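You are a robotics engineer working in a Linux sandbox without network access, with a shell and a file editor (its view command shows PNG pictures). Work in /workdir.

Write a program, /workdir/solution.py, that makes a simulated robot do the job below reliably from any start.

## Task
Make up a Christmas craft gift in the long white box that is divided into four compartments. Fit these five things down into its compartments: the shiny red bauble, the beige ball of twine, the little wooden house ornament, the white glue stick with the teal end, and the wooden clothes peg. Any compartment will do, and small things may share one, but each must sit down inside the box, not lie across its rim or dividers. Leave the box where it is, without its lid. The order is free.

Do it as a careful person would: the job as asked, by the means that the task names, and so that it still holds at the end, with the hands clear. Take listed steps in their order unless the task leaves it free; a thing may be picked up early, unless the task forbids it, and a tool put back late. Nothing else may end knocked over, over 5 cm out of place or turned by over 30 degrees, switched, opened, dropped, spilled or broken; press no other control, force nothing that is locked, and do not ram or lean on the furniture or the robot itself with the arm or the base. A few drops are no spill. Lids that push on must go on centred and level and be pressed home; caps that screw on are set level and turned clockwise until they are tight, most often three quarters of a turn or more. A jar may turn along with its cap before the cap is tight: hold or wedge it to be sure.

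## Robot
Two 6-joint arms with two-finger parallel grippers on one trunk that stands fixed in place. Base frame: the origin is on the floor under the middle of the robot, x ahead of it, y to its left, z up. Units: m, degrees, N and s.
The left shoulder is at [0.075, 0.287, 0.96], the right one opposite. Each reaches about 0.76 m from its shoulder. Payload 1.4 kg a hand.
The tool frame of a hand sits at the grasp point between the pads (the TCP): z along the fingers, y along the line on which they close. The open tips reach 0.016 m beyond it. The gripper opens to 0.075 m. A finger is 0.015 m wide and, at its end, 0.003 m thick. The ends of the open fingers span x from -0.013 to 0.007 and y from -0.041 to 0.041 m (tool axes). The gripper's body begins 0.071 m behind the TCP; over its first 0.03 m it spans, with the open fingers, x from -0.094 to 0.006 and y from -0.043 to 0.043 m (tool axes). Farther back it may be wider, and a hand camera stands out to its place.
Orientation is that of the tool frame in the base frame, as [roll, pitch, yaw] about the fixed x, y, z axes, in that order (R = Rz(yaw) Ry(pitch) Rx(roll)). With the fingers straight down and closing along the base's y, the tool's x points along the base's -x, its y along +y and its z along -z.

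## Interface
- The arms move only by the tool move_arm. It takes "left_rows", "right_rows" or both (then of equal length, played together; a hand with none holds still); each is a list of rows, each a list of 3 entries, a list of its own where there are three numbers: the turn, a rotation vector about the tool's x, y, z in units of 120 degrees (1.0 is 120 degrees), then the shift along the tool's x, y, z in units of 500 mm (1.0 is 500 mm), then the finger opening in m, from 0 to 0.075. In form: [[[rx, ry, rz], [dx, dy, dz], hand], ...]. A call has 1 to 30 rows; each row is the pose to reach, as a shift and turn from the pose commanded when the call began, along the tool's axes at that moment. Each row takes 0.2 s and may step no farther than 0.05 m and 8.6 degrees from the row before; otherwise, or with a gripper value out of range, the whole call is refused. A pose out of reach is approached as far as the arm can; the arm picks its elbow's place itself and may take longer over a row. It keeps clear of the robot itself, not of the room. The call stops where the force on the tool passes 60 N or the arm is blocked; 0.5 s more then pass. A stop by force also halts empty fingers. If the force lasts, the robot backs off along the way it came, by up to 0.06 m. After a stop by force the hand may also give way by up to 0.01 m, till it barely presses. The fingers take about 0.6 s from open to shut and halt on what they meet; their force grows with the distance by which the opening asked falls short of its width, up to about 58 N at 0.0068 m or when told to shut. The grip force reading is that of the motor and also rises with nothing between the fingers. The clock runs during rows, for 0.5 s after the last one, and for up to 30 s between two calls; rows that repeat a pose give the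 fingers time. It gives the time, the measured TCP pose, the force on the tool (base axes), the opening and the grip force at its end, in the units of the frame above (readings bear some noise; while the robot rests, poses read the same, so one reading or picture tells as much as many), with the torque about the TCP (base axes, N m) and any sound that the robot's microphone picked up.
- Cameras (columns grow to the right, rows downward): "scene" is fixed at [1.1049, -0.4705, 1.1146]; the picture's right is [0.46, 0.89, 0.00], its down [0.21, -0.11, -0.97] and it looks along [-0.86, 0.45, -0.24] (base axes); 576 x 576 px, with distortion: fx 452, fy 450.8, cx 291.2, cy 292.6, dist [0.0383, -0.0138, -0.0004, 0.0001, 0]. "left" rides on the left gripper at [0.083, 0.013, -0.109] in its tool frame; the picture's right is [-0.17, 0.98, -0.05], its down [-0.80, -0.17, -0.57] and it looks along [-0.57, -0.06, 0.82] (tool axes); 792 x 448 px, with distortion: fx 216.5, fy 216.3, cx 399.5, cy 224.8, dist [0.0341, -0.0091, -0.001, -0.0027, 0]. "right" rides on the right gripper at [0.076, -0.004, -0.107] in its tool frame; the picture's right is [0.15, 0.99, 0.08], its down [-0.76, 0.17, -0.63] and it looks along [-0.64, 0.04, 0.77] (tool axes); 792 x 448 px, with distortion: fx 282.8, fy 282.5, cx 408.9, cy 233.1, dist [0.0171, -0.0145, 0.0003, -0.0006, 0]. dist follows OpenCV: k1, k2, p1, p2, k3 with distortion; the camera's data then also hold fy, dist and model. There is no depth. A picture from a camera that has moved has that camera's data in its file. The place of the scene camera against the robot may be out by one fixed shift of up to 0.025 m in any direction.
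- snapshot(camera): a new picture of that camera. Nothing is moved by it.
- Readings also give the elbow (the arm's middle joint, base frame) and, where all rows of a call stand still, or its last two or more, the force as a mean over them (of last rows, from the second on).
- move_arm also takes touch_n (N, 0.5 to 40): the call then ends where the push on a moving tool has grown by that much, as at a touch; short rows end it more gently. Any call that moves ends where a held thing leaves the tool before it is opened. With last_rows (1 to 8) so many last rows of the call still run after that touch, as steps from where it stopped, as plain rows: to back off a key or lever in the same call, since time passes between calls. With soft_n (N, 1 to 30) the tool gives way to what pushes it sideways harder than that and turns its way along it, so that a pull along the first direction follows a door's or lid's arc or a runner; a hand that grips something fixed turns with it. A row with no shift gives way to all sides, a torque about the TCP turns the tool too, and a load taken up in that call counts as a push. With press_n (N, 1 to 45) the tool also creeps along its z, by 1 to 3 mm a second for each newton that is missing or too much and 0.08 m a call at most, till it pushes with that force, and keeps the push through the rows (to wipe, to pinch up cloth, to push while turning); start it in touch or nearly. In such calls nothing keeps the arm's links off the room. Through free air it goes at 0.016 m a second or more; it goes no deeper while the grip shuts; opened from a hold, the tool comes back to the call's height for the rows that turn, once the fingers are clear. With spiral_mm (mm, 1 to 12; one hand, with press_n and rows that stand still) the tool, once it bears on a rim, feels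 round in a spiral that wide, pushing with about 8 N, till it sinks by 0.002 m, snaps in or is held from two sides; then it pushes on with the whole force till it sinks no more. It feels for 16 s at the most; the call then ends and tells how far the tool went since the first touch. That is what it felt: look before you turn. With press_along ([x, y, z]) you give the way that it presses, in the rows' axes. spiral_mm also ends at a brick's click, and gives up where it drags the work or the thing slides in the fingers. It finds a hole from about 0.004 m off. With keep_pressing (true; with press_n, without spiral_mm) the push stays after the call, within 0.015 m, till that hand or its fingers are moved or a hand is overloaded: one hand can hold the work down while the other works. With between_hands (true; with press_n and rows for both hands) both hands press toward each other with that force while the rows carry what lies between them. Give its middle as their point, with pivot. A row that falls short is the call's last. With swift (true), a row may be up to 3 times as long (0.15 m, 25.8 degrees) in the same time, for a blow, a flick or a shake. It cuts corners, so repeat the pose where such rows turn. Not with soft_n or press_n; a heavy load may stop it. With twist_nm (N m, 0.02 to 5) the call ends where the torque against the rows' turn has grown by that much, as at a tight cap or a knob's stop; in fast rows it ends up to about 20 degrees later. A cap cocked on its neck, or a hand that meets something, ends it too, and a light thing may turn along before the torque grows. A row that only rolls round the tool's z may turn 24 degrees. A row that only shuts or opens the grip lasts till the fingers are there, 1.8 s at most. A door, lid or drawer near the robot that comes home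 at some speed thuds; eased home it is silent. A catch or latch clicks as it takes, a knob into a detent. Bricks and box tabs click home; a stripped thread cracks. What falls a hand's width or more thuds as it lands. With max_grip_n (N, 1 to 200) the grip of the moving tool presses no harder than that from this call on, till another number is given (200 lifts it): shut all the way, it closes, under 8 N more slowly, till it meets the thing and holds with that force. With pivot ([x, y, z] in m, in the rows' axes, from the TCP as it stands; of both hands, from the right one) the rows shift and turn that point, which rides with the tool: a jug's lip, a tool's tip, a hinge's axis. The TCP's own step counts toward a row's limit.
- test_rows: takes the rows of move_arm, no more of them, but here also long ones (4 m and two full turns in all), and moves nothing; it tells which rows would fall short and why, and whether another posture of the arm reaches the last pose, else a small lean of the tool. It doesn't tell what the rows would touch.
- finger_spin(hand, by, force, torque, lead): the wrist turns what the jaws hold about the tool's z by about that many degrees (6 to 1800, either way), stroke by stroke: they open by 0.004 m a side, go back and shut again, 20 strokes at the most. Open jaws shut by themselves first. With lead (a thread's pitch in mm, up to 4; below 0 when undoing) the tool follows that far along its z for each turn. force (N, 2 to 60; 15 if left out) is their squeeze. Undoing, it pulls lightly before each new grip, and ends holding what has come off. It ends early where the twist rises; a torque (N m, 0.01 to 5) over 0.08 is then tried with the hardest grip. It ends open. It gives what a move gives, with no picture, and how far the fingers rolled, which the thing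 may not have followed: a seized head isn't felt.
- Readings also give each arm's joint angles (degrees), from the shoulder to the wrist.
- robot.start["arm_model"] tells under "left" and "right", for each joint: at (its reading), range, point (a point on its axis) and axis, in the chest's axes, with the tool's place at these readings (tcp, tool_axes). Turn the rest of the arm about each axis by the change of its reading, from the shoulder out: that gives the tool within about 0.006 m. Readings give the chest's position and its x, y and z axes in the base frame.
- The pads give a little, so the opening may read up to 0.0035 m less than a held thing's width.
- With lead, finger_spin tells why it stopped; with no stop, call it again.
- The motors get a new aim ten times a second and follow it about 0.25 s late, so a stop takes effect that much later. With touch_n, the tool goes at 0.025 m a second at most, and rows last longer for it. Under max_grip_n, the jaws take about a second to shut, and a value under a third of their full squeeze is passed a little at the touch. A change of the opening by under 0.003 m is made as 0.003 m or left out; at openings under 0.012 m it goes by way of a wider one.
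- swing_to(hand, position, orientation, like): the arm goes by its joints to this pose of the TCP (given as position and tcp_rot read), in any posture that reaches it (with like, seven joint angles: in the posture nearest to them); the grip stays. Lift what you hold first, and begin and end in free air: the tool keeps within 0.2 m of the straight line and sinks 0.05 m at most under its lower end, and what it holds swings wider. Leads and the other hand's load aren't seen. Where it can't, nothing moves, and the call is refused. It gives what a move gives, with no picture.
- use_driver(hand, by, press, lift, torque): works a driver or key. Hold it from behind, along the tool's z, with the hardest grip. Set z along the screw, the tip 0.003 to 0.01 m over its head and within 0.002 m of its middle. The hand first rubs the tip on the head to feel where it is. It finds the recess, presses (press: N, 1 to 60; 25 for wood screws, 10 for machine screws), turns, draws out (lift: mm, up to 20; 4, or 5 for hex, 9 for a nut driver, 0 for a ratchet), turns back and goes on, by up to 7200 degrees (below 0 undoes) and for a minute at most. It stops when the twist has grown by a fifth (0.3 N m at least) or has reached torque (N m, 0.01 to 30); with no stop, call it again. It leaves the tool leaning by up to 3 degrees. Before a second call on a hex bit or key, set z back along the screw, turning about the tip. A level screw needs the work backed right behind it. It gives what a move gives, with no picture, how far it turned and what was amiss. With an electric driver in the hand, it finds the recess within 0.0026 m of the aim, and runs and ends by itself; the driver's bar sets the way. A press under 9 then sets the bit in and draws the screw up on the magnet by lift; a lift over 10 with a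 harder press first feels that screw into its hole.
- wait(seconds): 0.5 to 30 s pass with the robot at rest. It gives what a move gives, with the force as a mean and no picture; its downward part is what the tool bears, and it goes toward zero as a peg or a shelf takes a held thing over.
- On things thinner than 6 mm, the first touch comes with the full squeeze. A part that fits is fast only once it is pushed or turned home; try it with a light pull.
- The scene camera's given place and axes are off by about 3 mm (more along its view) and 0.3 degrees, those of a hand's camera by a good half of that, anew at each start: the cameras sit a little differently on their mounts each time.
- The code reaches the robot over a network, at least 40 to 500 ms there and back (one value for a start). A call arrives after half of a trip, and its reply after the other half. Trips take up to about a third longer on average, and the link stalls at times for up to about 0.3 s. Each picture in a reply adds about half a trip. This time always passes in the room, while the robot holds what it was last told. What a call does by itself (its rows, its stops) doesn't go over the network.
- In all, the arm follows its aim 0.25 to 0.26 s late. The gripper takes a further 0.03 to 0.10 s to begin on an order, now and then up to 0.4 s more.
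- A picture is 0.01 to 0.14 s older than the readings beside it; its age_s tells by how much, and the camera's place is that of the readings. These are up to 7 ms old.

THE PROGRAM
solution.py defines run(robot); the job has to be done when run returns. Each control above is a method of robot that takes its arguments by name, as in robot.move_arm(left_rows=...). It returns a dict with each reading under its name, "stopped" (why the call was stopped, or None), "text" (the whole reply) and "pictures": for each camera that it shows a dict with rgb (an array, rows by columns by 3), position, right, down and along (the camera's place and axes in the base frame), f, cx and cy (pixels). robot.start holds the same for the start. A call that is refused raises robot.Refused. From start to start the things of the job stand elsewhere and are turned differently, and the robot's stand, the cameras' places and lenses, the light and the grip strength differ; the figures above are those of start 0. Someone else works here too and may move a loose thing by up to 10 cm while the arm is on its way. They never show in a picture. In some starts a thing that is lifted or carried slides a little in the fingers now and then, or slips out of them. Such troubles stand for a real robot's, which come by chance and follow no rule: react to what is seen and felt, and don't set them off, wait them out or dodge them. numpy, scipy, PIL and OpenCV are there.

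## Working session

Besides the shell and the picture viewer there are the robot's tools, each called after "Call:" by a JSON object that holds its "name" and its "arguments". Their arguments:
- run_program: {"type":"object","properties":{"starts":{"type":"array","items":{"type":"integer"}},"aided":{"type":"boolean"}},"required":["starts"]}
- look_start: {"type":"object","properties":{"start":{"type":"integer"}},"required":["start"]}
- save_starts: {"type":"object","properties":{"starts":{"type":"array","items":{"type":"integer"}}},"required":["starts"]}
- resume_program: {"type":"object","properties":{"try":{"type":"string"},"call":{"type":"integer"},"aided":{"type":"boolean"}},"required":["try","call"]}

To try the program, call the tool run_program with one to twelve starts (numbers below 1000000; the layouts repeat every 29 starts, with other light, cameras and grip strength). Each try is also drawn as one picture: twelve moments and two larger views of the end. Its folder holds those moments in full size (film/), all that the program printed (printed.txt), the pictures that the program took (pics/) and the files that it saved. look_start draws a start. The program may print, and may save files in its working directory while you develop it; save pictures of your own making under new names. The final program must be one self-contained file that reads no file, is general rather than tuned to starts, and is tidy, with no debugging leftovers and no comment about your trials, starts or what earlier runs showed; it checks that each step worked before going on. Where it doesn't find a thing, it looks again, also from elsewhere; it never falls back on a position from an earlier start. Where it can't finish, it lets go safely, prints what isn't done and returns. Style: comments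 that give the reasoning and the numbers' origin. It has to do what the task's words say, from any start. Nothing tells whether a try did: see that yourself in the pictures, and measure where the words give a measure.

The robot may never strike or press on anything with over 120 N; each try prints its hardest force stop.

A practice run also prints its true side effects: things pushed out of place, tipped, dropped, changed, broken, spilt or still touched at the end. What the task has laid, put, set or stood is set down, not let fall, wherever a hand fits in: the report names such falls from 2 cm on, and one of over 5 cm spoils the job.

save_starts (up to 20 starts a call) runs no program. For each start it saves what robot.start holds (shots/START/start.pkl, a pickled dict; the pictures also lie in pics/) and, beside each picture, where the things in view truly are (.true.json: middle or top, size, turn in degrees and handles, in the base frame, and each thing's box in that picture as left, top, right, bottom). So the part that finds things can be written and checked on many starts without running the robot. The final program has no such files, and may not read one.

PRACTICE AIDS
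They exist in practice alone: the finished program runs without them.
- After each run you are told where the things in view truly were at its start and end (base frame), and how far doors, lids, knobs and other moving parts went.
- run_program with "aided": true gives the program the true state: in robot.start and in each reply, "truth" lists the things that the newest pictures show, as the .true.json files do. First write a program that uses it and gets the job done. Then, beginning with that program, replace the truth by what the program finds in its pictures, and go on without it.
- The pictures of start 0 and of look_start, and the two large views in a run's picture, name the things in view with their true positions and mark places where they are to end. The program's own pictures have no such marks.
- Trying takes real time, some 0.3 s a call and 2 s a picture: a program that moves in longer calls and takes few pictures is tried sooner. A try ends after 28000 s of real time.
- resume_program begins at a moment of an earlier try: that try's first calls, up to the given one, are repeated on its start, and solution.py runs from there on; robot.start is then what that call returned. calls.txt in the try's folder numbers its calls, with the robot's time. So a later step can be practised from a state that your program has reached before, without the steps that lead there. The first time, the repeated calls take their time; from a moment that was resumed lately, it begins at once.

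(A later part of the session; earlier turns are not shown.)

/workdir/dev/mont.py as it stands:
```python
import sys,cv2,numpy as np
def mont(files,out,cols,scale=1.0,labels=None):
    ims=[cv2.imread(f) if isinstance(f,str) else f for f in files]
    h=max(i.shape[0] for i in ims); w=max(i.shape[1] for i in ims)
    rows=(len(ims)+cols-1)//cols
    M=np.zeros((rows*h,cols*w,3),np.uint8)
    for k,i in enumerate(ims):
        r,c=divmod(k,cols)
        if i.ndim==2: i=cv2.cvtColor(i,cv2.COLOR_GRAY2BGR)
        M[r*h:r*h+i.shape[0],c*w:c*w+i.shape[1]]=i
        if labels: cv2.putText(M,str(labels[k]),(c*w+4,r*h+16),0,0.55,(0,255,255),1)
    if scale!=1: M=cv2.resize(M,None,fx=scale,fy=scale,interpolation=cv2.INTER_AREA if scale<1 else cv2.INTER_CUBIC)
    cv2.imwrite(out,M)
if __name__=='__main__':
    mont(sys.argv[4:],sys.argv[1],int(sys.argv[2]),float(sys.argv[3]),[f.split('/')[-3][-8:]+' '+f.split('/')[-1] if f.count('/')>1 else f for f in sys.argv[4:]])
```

Call:
{"name": "run_program", "arguments": {"starts": [135,136,137,138,139,140]}}

```text
start 135: the program ran to its end; ended at 393 s after 208 calls; force stops 0; side effects: none; picture: runs/029_start135/film.png
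truly, at the start (base frame, m): boxed bauble middle [0.457, -0.238, 0.785], turned -85.0 degrees; divided bauble box middle [0.569, -0.074, 0.787], turned 6.0 degrees; ball of twine middle [0.358, 0.184, 0.784], turned 171.0 degrees; wooden house ornament middle [0.619, 0.135, 0.8], turned -61.0 degrees; glue stick middle [0.595, -0.233, 0.766], turned -66.0 degrees; clothes peg middle [0.386, -0.262, 0.759], turned -21.0 degrees
truly, at the end (base frame, m): boxed bauble middle [0.668, -0.059, 0.779], turned 92.0 degrees; divided bauble box middle [0.575, -0.073, 0.787], turned 6.0 degrees; ball of twine middle [0.61, -0.064, 0.788], turned 101.0 degrees; wooden house ornament middle [0.481, -0.078, 0.804], turned -56.0 degrees; glue stick middle [0.531, -0.071, 0.77], turned 15.0 degrees; clothes peg middle [0.563, -0.088, 0.763], turned 99.0 degrees; gift card middle [0.61, 0.543, 0.754], turned -85.0 degrees
truly, parts that move: left table drawer slides from 0 (shut) to 320 (open) mm: 0 at the start, 0 to 0 on the way, 0 at the end; right table drawer slides from 0 (shut) to 320 (open) mm: 0 at the start, 0 to 0 on the way, 0 at the end; green fold-out ornament cover turns from 0 (shut) to 355 (open) degrees: -0 at the start, -0 to -0 on the way, -0 at the end; brown fold-out ornament cover turns from 0 (shut) to 355 (open) degrees: 354.7 at the start, 354.7 to 354.7 on the way, 354.7 at the end
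All five things sit in the box's compartments.

start 136: the program ran to its end; ended at 459 s after 220 calls; force stops 0; side effects: none; picture: runs/029_start136/film.png
truly, at the start (base frame, m): boxed bauble middle [0.5, -0.254, 0.8], turned -87.0 degrees; divided bauble box middle [0.557, 0.016, 0.802], turned 153.0 degrees; ball of twine middle [0.424, 0.255, 0.798], turned 98.0 degrees; wooden house ornament middle [0.535, 0.304, 0.815], turned -27.0 degrees; glue stick middle [0.646, -0.256, 0.781], turned -104.0 degrees; clothes peg middle [0.558, -0.184, 0.774], turned 108.0 degrees
truly, at the end (base frame, m): boxed bauble middle [0.466, 0.064, 0.799], turned 154.0 degrees; divided bauble box middle [0.555, 0.016, 0.802], turned 153.0 degrees; ball of twine middle [0.583, -0.005, 0.802], turned 176.0 degrees; wooden house ornament middle [0.642, -0.047, 0.819], turned -48.0 degrees; glue stick middle [0.519, 0.031, 0.785], turned -16.0 degrees; clothes peg middle [0.536, 0.02, 0.778], turned -106.0 degrees
truly, parts that move: left table drawer slides from 0 (shut) to 320 (open) mm: 0 at the start, 0 to 0 on the way, 0 at the end; right table drawer slides from 0 (shut) to 320 (open) mm: 0 at the start, 0 to 0 on the way, 0 at the end; green fold-out ornament cover turns from 0 (shut) to 355 (open) degrees: -0 at the start, -0 to -0 on the way, -0 at the end; brown fold-out ornament cover turns from 0 (shut) to 355 (open) degrees: 354.7 at the start, 354.7 to 354.7 on the way, 354.7 at the end
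All five things sit in the box's compartments.

start 137: the program ran to its end; ended at 546 s after 324 calls; force stops 0; side effects: none; picture: runs/029_start137/film.png
truly, at the start (base frame, m): boxed bauble middle [0.48, -0.217, 0.791], turned -84.0 degrees; divided bauble box middle [0.58, -0.002, 0.793], turned -162.0 degrees; ball of twine middle [0.509, 0.194, 0.79], turned -135.0 degrees; wooden house ornament middle [0.622, 0.238, 0.806], turned -11.0 degrees; glue stick middle [0.633, -0.214, 0.772], turned -80.0 degrees; clothes peg middle [0.407, -0.087, 0.765], turned -71.0 degrees
truly, at the end (base frame, m): boxed bauble middle [0.5, -0.036, 0.787], turned 130.0 degrees; divided bauble box middle [0.591, -0.005, 0.793], turned -162.0 degrees; ball of twine middle [0.626, -0.007, 0.794], turned -165.0 degrees; wooden house ornament middle [0.694, 0.04, 0.81], turned -30.0 degrees; glue stick middle [0.561, -0.018, 0.777], turned 28.0 degrees; clothes peg middle [0.581, 0.002, 0.769], turned -72.0 degrees
truly, parts that move: left table drawer slides from 0 (shut) to 320 (open) mm: 0 at the start, 0 to 0 on the way, 0 at the end; right table drawer slides from 0 (shut) to 320 (open) mm: 0 at the start, 0 to 0 on the way, 0 at the end; green fold-out ornament cover turns from 0 (shut) to 355 (open) degrees: -0 at the start, -0 to -0 on the way, -0 at the end; brown fold-out ornament cover turns from 0 (shut) to 355 (open) degrees: 354.7 at the start, 354.7 to 354.7 on the way, 354.7 at the end
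The ball of twine: it did not go down into its compartment.
All five things sit in the box's compartments.

start 138: the program ran to its end; ended at 400 s after 215 calls; force stops 0; side effects: none; picture: runs/029_start138/film.png
truly, at the start (base frame, m): boxed bauble middle [0.378, -0.296, 0.792], turned -96.0 degrees; divided bauble box middle [0.498, -0.091, 0.793], turned 21.0 degrees; ball of twine middle [0.528, 0.137, 0.79], turned 40.0 degrees; wooden house ornament middle [0.554, 0.269, 0.807], turned 106.0 degrees; glue stick middle [0.52, -0.322, 0.773], turned -84.0 degrees; clothes peg middle [0.316, -0.313, 0.766], turned -87.0 degrees; green fold-out ornament cover middle [0.6, -0.329, 0.763], turned to -0.0 degrees (shut 0.0, open 355.0); small green fold-out paper ornament middle [0.598, -0.353, 0.761], turned -134.0 degrees; right table drawer middle [0.486, -0.325, 0.654], slid to 0.0 (shut 0.0, open 0.32); left table drawer middle [0.553, 0.271, 0.654], slid to 0.0 (shut 0.0, open 0.32)
truly, at the end (base frame, m): boxed bauble middle [0.463, -0.102, 0.796], turned -149.0 degrees; divided bauble box middle [0.496, -0.09, 0.793], turned 21.0 degrees; ball of twine middle [0.589, -0.056, 0.794], turned 18.0 degrees; wooden house ornament middle [0.412, -0.119, 0.811], turned 143.0 degrees; glue stick middle [0.533, -0.077, 0.777], turned -161.0 degrees; clothes peg middle [0.393, -0.143, 0.77], turned 112.0 degrees; small green fold-out paper ornament middle [0.598, -0.353, 0.761], turned -134.0 degrees; green fold-out ornament cover middle [0.6, -0.329, 0.763], turned to -0.0 degrees (shut 0.0, open 355.0)
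truly, parts that move: green fold-out ornament cover turns from 0 (shut) to 355 (open) degrees: -0 at the start, -0 to -0 on the way, -0 at the end; right table drawer slides from 0 (shut) to 320 (open) mm: 0 at the start, 0 to 0 on the way, 0 at the end; left table drawer slides from 0 (shut) to 320 (open) mm: 0 at the start, 0 to 0 on the way, 0 at the end; brown fold-out ornament cover turns from 0 (shut) to 355 (open) degrees: 354.7 at the start, 354.7 to 354.7 on the way, 354.7 at the end
All five things sit in the box's compartments.

start 139: the program ran to its end; ended at 533 s after 234 calls; force stops 0; side effects: none; picture: runs/029_start139/film.png
truly, at the start (base frame, m): boxed bauble middle [0.473, -0.219, 0.8], turned -87.0 degrees; divided bauble box middle [0.593, -0.023, 0.801], turned 31.0 degrees; ball of twine middle [0.386, 0.258, 0.798], turned 106.0 degrees; wooden house ornament middle [0.717, 0.207, 0.815], turned -148.0 degrees; glue stick middle [0.621, -0.227, 0.781], turned -95.0 degrees; clothes peg middle [0.406, -0.116, 0.773], turned -84.0 degrees
truly, at the end (base frame, m): boxed bauble middle [0.501, -0.073, 0.797], turned 45.0 degrees; divided bauble box middle [0.595, -0.025, 0.801], turned 30.0 degrees; ball of twine middle [0.626, -0.012, 0.802], turned 74.0 degrees; wooden house ornament middle [0.684, 0.027, 0.819], turned 174.0 degrees; glue stick middle [0.571, -0.034, 0.785], turned -150.0 degrees; clothes peg middle [0.483, -0.07, 0.777], turned -72.0 degrees
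truly, parts that move: left table drawer slides from 0 (shut) to 320 (open) mm: 0 at the start, 0 to 0 on the way, 0 at the end; right table drawer slides from 0 (shut) to 320 (open) mm: 0 at the start, 0 to 0 on the way, 0 at the end; green fold-out ornament cover turns from 0 (shut) to 355 (open) degrees: -0 at the start, -0 to -0 on the way, -0 at the end; brown fold-out ornament cover turns from 0 (shut) to 355 (open) degrees: 354.7 at the start, 354.7 to 354.7 on the way, 354.7 at the end
The clothes peg: it is not where it was.
All five things sit in the box's compartments.

start 140: the program ran to its end; ended at 409 s after 216 calls; force stops 0; side effects: none; picture: runs/029_start140/film.png
truly, at the start (base frame, m): boxed bauble middle [0.469, -0.148, 0.791], turned -86.0 degrees; divided bauble box middle [0.611, 0.111, 0.793], turned 28.0 degrees; ball of twine middle [0.438, 0.409, 0.79], turned -8.0 degrees; wooden house ornament middle [0.489, 0.287, 0.806], turned -151.0 degrees; glue stick middle [0.616, -0.165, 0.772], turned -91.0 degrees; clothes peg middle [0.415, -0.043, 0.765], turned 157.0 degrees
truly, at the end (base frame, m): boxed bauble middle [0.592, 0.094, 0.793], turned 29.0 degrees; divided bauble box middle [0.616, 0.112, 0.793], turned 27.0 degrees; ball of twine middle [0.657, 0.105, 0.794], turned -59.0 degrees; wooden house ornament middle [0.698, 0.175, 0.81], turned -121.0 degrees; glue stick middle [0.543, 0.067, 0.776], turned 26.0 degrees; clothes peg middle [0.512, 0.076, 0.769], turned 115.0 degrees
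truly, parts that move: left table drawer slides from 0 (shut) to 320 (open) mm: 0 at the start, 0 to 0 on the way, 0 at the end; green fold-out ornament cover turns from 0 (shut) to 355 (open) degrees: -0 at the start, -0 to -0 on the way, -0 at the end; right table drawer slides from 0 (shut) to 320 (open) mm: 0 at the start, 0 to 0 on the way, 0 at the end; brown fold-out ornament cover turns from 0 (shut) to 355 (open) degrees: 354.7 at the start, 354.7 to 354.7 on the way, 354.7 at the end
All five things sit in the box's compartments.
```

Call:
{"name": "run_program", "arguments": {"starts": [141,142,143,144,151,152]}}

```text
start 141: the program ran to its end; ended at 440 s after 262 calls; force stops 0; side effects: none; picture: runs/030_start141/film.png
truly, at the start (base frame, m): boxed bauble middle [0.483, -0.215, 0.786], turned -86.0 degrees; divided bauble box middle [0.6, 0.057, 0.787], turned 160.0 degrees; ball of twine middle [0.51, 0.353, 0.784], turned -70.0 degrees; wooden house ornament middle [0.473, 0.256, 0.8], turned -153.0 degrees; glue stick middle [0.613, -0.234, 0.766], turned -86.0 degrees; clothes peg middle [0.406, -0.075, 0.759], turned -90.0 degrees
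truly, at the end (base frame, m): boxed bauble middle [0.505, 0.069, 0.783], turned -45.0 degrees; divided bauble box middle [0.599, 0.051, 0.787], turned 162.0 degrees; ball of twine middle [0.63, 0.044, 0.788], turned -132.0 degrees; wooden house ornament middle [0.496, 0.107, 0.804], turned 85.0 degrees; glue stick middle [0.569, 0.058, 0.771], turned 168.0 degrees; clothes peg middle [0.588, 0.041, 0.763], turned 72.0 degrees
truly, parts that move: left table drawer slides from 0 (shut) to 320 (open) mm: 0 at the start, 0 to 0 on the way, 0 at the end; right table drawer slides from 0 (shut) to 320 (open) mm: 0 at the start, 0 to 0 on the way, 0 at the end; green fold-out ornament cover turns from 0 (shut) to 355 (open) degrees: -0 at the start, -0 to -0 on the way, -0 at the end
The glue stick: it slipped out of the fingers.
All five things sit in the box's compartments.

start 142: the program ran to its end; ended at 467 s after 238 calls; force stops 0; side effects: none; picture: runs/030_start142/film.png
truly, at the start (base frame, m): boxed bauble middle [0.455, -0.202, 0.8], turned -90.0 degrees; divided bauble box middle [0.551, 0.057, 0.802], turned 22.0 degrees; ball of twine middle [0.524, 0.292, 0.799], turned -12.0 degrees; wooden house ornament middle [0.615, 0.24, 0.815], turned 97.0 degrees; glue stick middle [0.594, -0.22, 0.781], turned -90.0 degrees; clothes peg middle [0.414, -0.096, 0.774], turned -169.0 degrees
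truly, at the end (base frame, m): boxed bauble middle [0.522, 0.037, 0.795], turned 42.0 degrees; divided bauble box middle [0.551, 0.057, 0.802], turned 22.0 degrees; ball of twine middle [0.654, 0.071, 0.803], turned -32.0 degrees; wooden house ornament middle [0.59, 0.068, 0.819], turned 140.0 degrees; glue stick middle [0.453, 0.013, 0.786], turned 35.0 degrees; clothes peg middle [0.468, 0.032, 0.778], turned 123.0 degrees
truly, parts that move: left table drawer slides from 0 (shut) to 320 (open) mm: 0 at the start, 0 to 0 on the way, 0 at the end; right table drawer slides from 0 (shut) to 320 (open) mm: 0 at the start, 0 to 0 on the way, 0 at the end; green fold-out ornament cover turns from 0 (shut) to 355 (open) degrees: -0 at the start, -0 to -0 on the way, -0 at the end; brown fold-out ornament cover turns from 0 (shut) to 355 (open) degrees: 354.7 at the start, 354.7 to 354.7 on the way, 354.7 at the end
The ball of twine: it is not where it was.
All five things sit in the box's compartments.

start 143: the program ran to its end; ended at 394 s after 213 calls; force stops 0; side effects: none; picture: runs/030_start143/film.png
truly, at the start (base frame, m): boxed bauble middle [0.453, -0.26, 0.793], turned -95.0 degrees; divided bauble box middle [0.553, -0.03, 0.794], turned -63.0 degrees; ball of twine middle [0.446, 0.229, 0.791], turned 144.0 degrees; wooden house ornament middle [0.599, 0.251, 0.807], turned 157.0 degrees; glue stick middle [0.579, -0.289, 0.773], turned -105.0 degrees; clothes peg middle [0.385, -0.192, 0.766], turned 54.0 degrees
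truly, at the end (base frame, m): boxed bauble middle [0.603, -0.117, 0.791], turned -69.0 degrees; divided bauble box middle [0.553, -0.031, 0.794], turned -63.0 degrees; ball of twine middle [0.516, 0.063, 0.795], turned 126.0 degrees; wooden house ornament middle [0.542, -0.012, 0.811], turned 59.0 degrees; glue stick middle [0.565, -0.063, 0.778], turned -64.0 degrees; clothes peg middle [0.522, 0.008, 0.77], turned 33.0 degrees
truly, parts that move: left table drawer slides from 0 (shut) to 320 (open) mm: 0 at the start, 0 to 0 on the way, 0 at the end; right table drawer slides from 0 (shut) to 320 (open) mm: 0 at the start, 0 to 0 on the way, 0 at the end; green fold-out ornament cover turns from 0 (shut) to 355 (open) degrees: -0 at the start, -0 to -0 on the way, -0 at the end; brown fold-out ornament cover turns from 0 (shut) to 355 (open) degrees: 354.7 at the start, 354.7 to 354.7 on the way, 354.7 at the end
All five things sit in the box's compartments.

start 144: the program ran to its end; ended at 617 s after 299 calls; force stops 0; side effects: none; picture: runs/030_start144/film.png
truly, at the start (base frame, m): boxed bauble middle [0.511, -0.179, 0.793], turned -83.0 degrees; divided bauble box middle [0.549, 0.035, 0.795], turned -84.0 degrees; ball of twine middle [0.38, 0.368, 0.791], turned -177.0 degrees; wooden house ornament middle [0.651, 0.2, 0.808], turned 1.0 degrees; glue stick middle [0.652, -0.188, 0.774], turned -100.0 degrees; clothes peg middle [0.427, -0.194, 0.767], turned -76.0 degrees
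truly, at the end (base frame, m): boxed bauble middle [0.545, 0.149, 0.803], turned 112.0 degrees; divided bauble box middle [0.552, 0.043, 0.795], turned -83.0 degrees; ball of twine middle [0.56, 0.078, 0.795], turned 180.0 degrees; wooden house ornament middle [0.547, -0.07, 0.812], turned 44.0 degrees; glue stick middle [0.552, 0.013, 0.778], turned -89.0 degrees
truly, parts that move: left table drawer slides from 0 (shut) to 320 (open) mm: 0 at the start, 0 to 0 on the way, 0 at the end; green fold-out ornament cover turns from 0 (shut) to 355 (open) degrees: -0 at the start, -0 to -0 on the way, -0 at the end; right table drawer slides from 0 (shut) to 320 (open) mm: 0 at the start, 0 to 0 on the way, 0 at the end
The glue stick: it slipped out of the fingers.
All five things sit in the box's compartments.

start 151: the program ran to its end; ended at 522 s after 239 calls; force stops 0; side effects: none; picture: runs/030_start151/film.png
truly, at the start (base frame, m): boxed bauble middle [0.466, -0.274, 0.787], turned -93.0 degrees; divided bauble box middle [0.643, -0.037, 0.789], turned 37.0 degrees; ball of twine middle [0.457, 0.188, 0.786], turned -7.0 degrees; wooden house ornament middle [0.504, 0.274, 0.802], turned -80.0 degrees; glue stick middle [0.614, -0.307, 0.768], turned -91.0 degrees; clothes peg middle [0.389, -0.181, 0.76], turned 81.0 degrees
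truly, at the end (base frame, m): boxed bauble middle [0.61, -0.051, 0.781], turned 48.0 degrees; divided bauble box middle [0.638, -0.031, 0.789], turned 38.0 degrees; ball of twine middle [0.662, -0.008, 0.79], turned -6.0 degrees; wooden house ornament middle [0.709, 0.05, 0.806], turned 165.0 degrees; glue stick middle [0.555, -0.087, 0.772], turned 44.0 degrees; clothes peg middle [0.585, -0.085, 0.764], turned -51.0 degrees
truly, parts that move: left table drawer slides from 0 (shut) to 320 (open) mm: 0 at the start, 0 to 0 on the way, 0 at the end; right table drawer slides from 0 (shut) to 320 (open) mm: 0 at the start, 0 to 0 on the way, 0 at the end; green fold-out ornament cover turns from 0 (shut) to 355 (open) degrees: -0 at the start, -0 to -0 on the way, -0 at the end; brown fold-out ornament cover turns from 0 (shut) to 355 (open) degrees: 354.7 at the start, 354.7 to 354.7 on the way, 354.7 at the end
The clothes peg: it is not where it was.
All five things sit in the box's compartments.

start 152: the program ran to its end; ended at 423 s after 218 calls; force stops 0; side effects: none; picture: runs/030_start152/film.png
truly, at the start (base frame, m): boxed bauble middle [0.465, -0.239, 0.791], turned -91.0 degrees; divided bauble box middle [0.623, -0.029, 0.793], turned 177.0 degrees; ball of twine middle [0.524, 0.231, 0.79], turned 107.0 degrees; wooden house ornament middle [0.632, 0.231, 0.806], turned 7.0 degrees; glue stick middle [0.598, -0.269, 0.772], turned -91.0 degrees; clothes peg middle [0.394, -0.054, 0.765], turned -100.0 degrees
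truly, at the end (base frame, m): boxed bauble middle [0.656, -0.023, 0.791], turned -19.0 degrees; divided bauble box middle [0.625, -0.03, 0.793], turned 177.0 degrees; ball of twine middle [0.725, -0.024, 0.794], turned 85.0 degrees; wooden house ornament middle [0.508, -0.047, 0.81], turned -48.0 degrees; glue stick middle [0.604, -0.031, 0.776], turned -179.0 degrees; clothes peg middle [0.535, -0.015, 0.769], turned -89.0 degrees
truly, parts that move: left table drawer slides from 0 (shut) to 320 (open) mm: 0 at the start, 0 to 0 on the way, 0 at the end; right table drawer slides from 0 (shut) to 320 (open) mm: 0 at the start, 0 to 0 on the way, 0 at the end; green fold-out ornament cover turns from 0 (shut) to 355 (open) degrees: -0 at the start, -0 to -0 on the way, -0 at the end; brown fold-out ornament cover turns from 0 (shut) to 355 (open) degrees: 354.7 at the start, 354.7 to 354.7 on the way, 354.7 at the end
All five things sit in the box's compartments.
```

```bash
cd /workdir; ls runs/030_start144/pics/*.png | wc -l; python dev/mont.py /tmp/m.png 2 0.95 $(ls runs/030_start144/pics/*.png | tail -6)
```

```text
49
```

View /tmp/m.png

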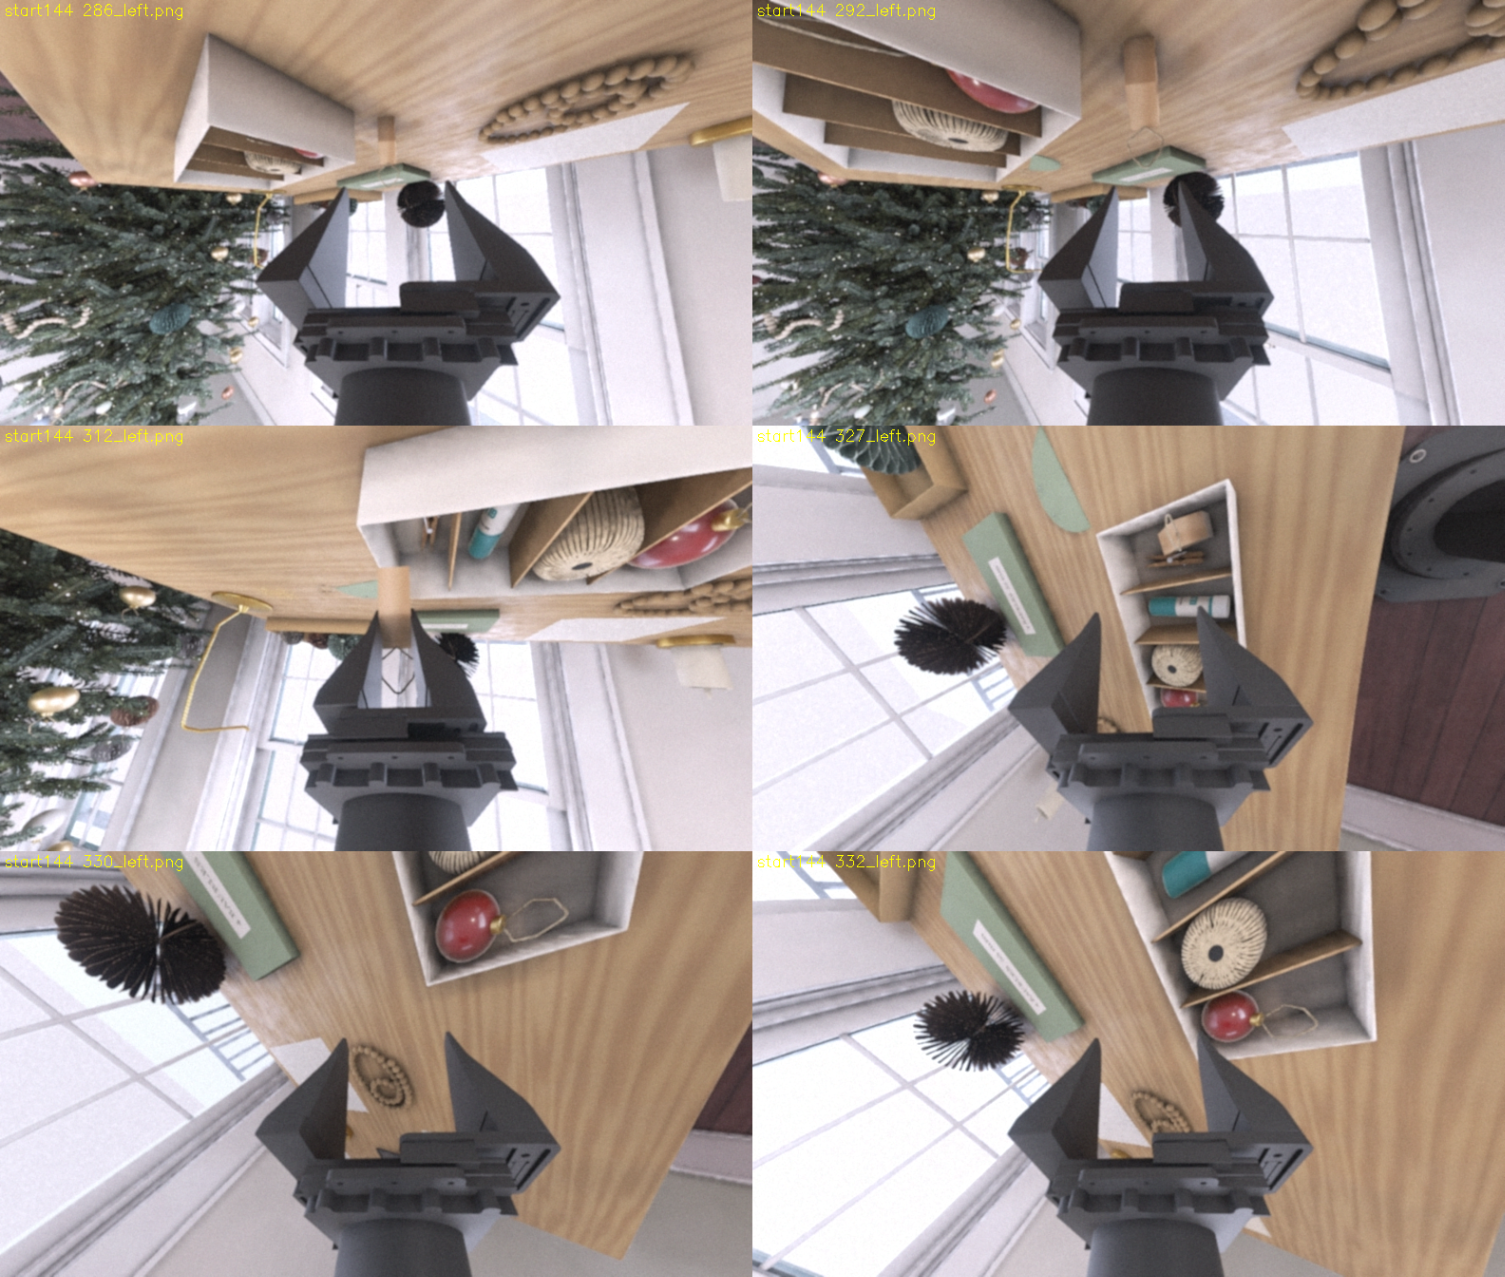

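View /workdir/runs/030_start144/film.png

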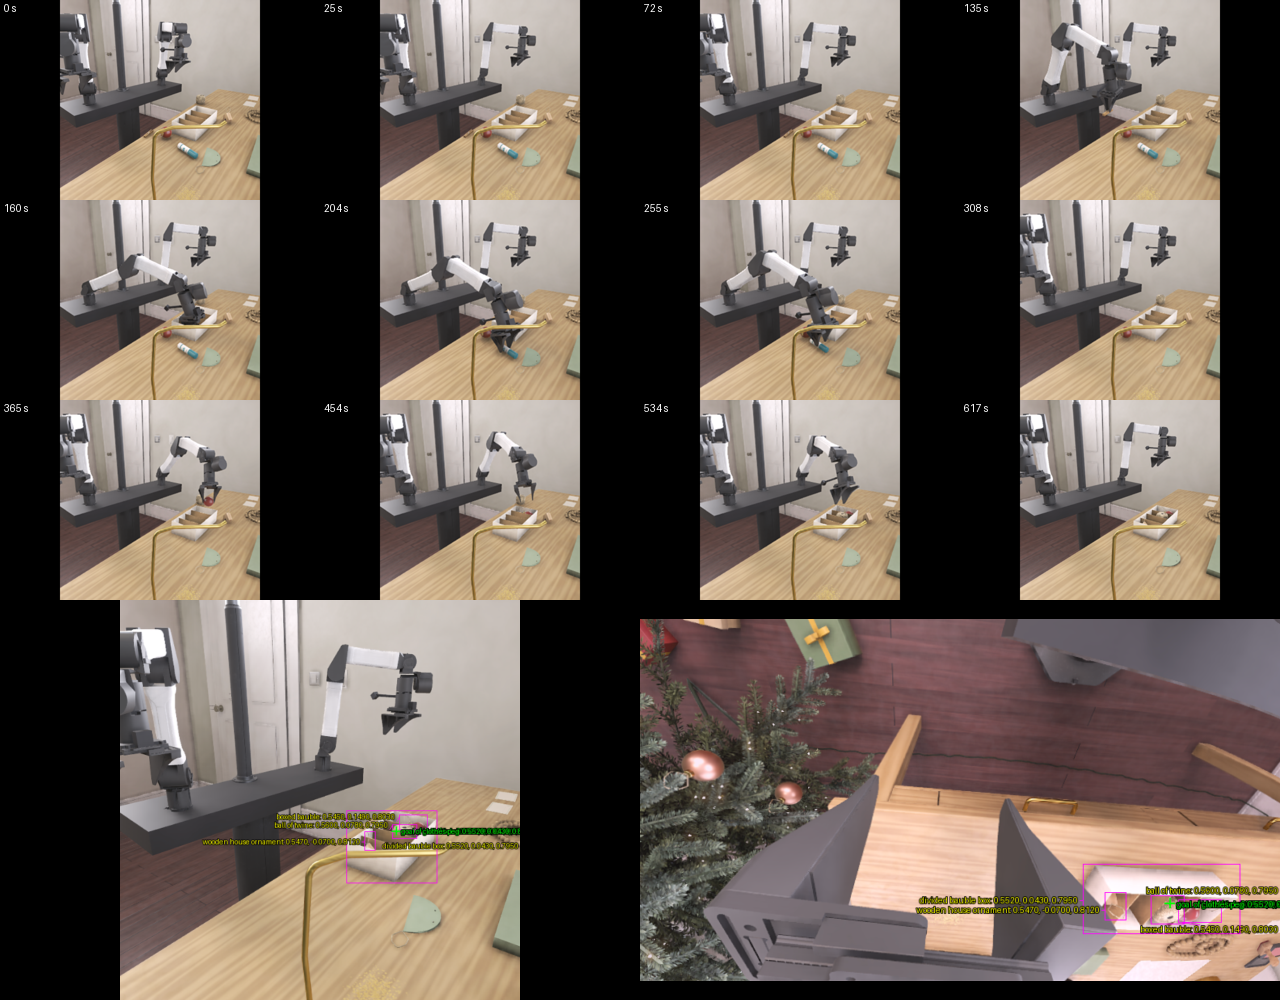

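```bash
cd /workdir; head -5 runs/029_start137/calls.txt; python - <<'E'
import glob,json,cv2,numpy as np,re
ims=[]
for d in sorted(glob.glob('runs/029_*')+glob.glob('runs/030_*')):
    best=None
    for p in sorted(glob.glob(d+'/pics/*.png'))[-4:]:
        im=cv2.imread(p);l=np.log(im.astype(np.float32)+4);r=l[...,2]-l[...,1];b=l[...,0]-l[...,1]
        red=((r>.55)&(b>-.2)&(im[...,2]>110)).sum();teal=((r<-.4)&(im[...,1]>70)).sum();s=min(red,600)*min(teal,300)
        if best is None or s>=best[0]: best=(s,p)
    ims.append(best[1])
open('/tmp/l.txt','w').write(' '.join(ims))
E
python dev/mont.py /tmp/m.png 3 0.8 $(cat /tmp/l.txt); ls runs/029_start137/pics/*.png | xargs -n1 basename | tr '\n' ' '; echo; for s in 029_start139 030_start151 030_start142; do ls runs/$s/pics/*.png | xargs -n1 basename | tr '\n' ' '; echo; done
```

```text
1 2.8 s move_arm
2 2.9 s snapshot
3 5.9 s move_arm
4 6.1 s snapshot
5 9.1 s move_arm
000_left.png 000_right.png 000_scene.png 002_left.png 005_left.png 007_left.png 010_left.png 014_right.png 016_right.png 019_right.png 021_right.png 024_right.png 032_right.png 043_right.png 061_right.png 064_right.png 070_right.png 086_right.png 108_right.png 110_right.png 113_right.png 119_right.png 135_right.png 150_right.png 154_left.png 160_left.png 176_left.png 192_left.png 210_left.png 225_left.png 262_left.png 266_right.png 273_right.png 296_right.png 312_right.png 315_left.png 322_left.png 336_left.png 352_left.png 354_left.png 356_left.png 
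000_left.png 000_right.png 000_scene.png 002_left.png 005_left.png 007_left.png 010_left.png 014_right.png 017_right.png 019_right.png 022_right.png 025_right.png 033_right.png 038_right.png 040_right.png 043_right.png 046_right.png 051_left.png 059_left.png 073_left.png 093_left.png 097_right.png 107_right.png 120_right.png 139_right.png 142_right.png 148_right.png 163_right.png 179_right.png 181_right.png 184_right.png 189_right.png 207_right.png 221_right.png 224_left.png 230_left.png 246_left.png 261_left.png 264_left.png 266_left.png 
000_left.png 000_right.png 000_scene.png 002_left.png 005_left.png 007_left.png 010_left.png 014_right.png 017_right.png 019_right.png 022_right.png 025_right.png 033_right.png 037_right.png 040_right.png 044_right.png 047_right.png 055_right.png 069_right.png 086_right.png 090_right.png 098_right.png 113_right.png 130_right.png 132_right.png 135_right.png 142_right.png 158_right.png 175_right.png 178_right.png 183_right.png 188_right.png 207_right.png 221_right.png 224_left.png 227_left.png 247_left.png 267_left.png 269_left.png 271_left.png 
000_left.png 000_right.png 000_scene.png 002_left.png 004_left.png 007_left.png 009_left.png 013_right.png 015_right.png 018_right.png 020_right.png 024_left.png 028_right.png 036_right.png 052_right.png 068_right.png 071_right.png 077_right.png 094_right.png 118_right.png 120_right.png 123_right.png 129_right.png 132_right.png 145_right.png 160_right.png 164_left.png 170_left.png 173_left.png 176_left.png 179_left.png 184_left.png 201_left.png 215_left.png 218_left.png 224_left.png 243_left.png 257_left.png 260_left.png 262_left.png 
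```

View /tmp/m.png

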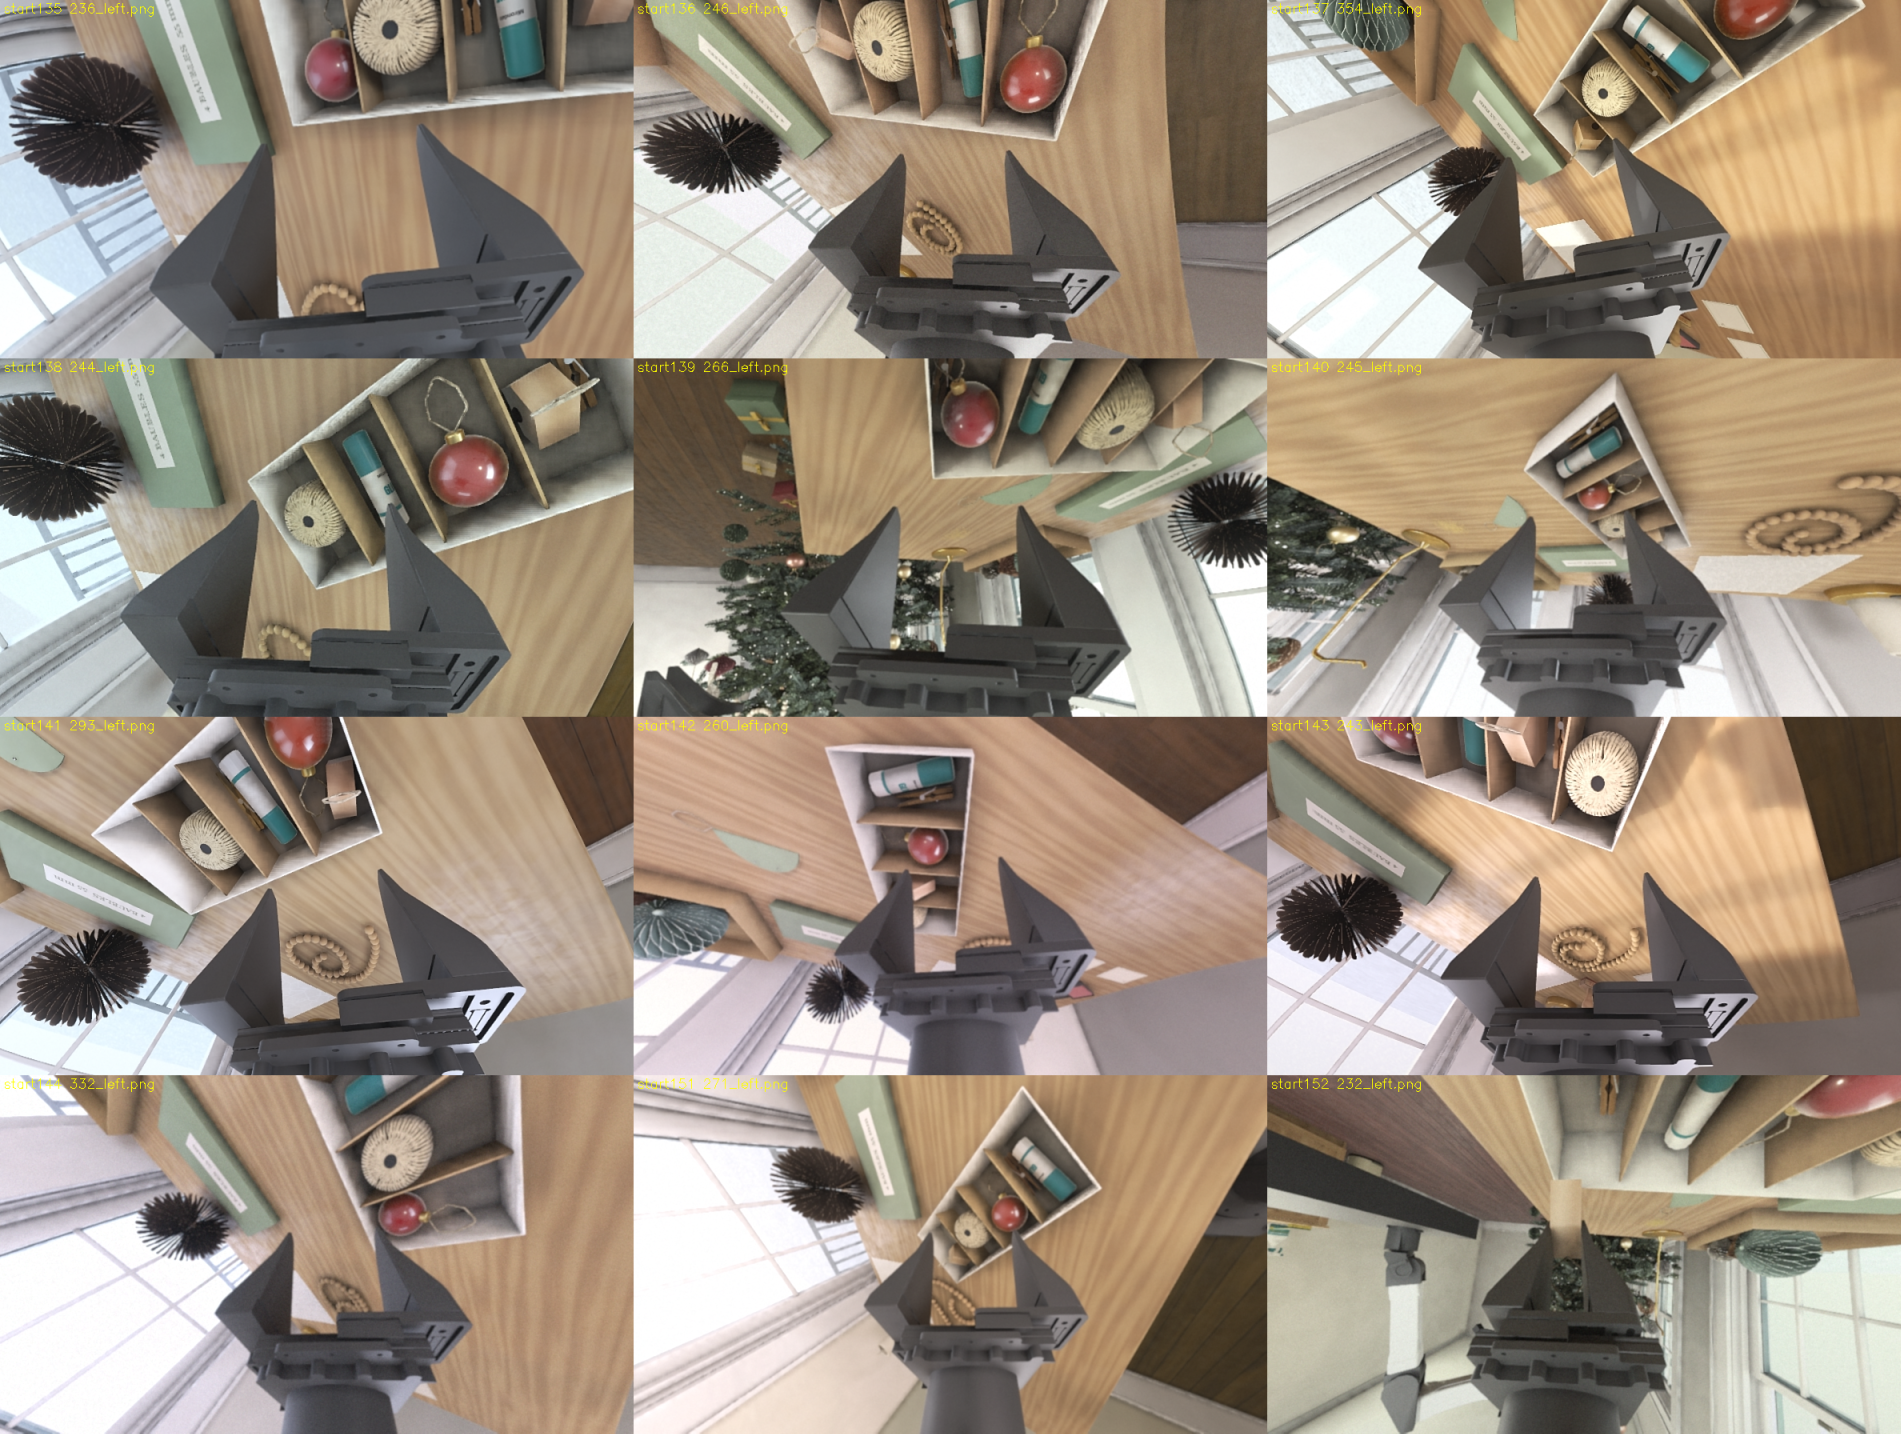

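```bash
cd /workdir/runs; python ../dev/mont.py /tmp/m.png 3 0.8 029_start137/pics/{176,192,210,225}_left.png 029_start137/pics/{296,312}_right.png 029_start139/pics/{022,025,033}_right.png 029_start139/pics/{038,040,043}_right.png 030_start151/pics/{025,033,037}_right.png 030_start142/pics/{164,170,173}_left.png
```

```text
(no output)
```

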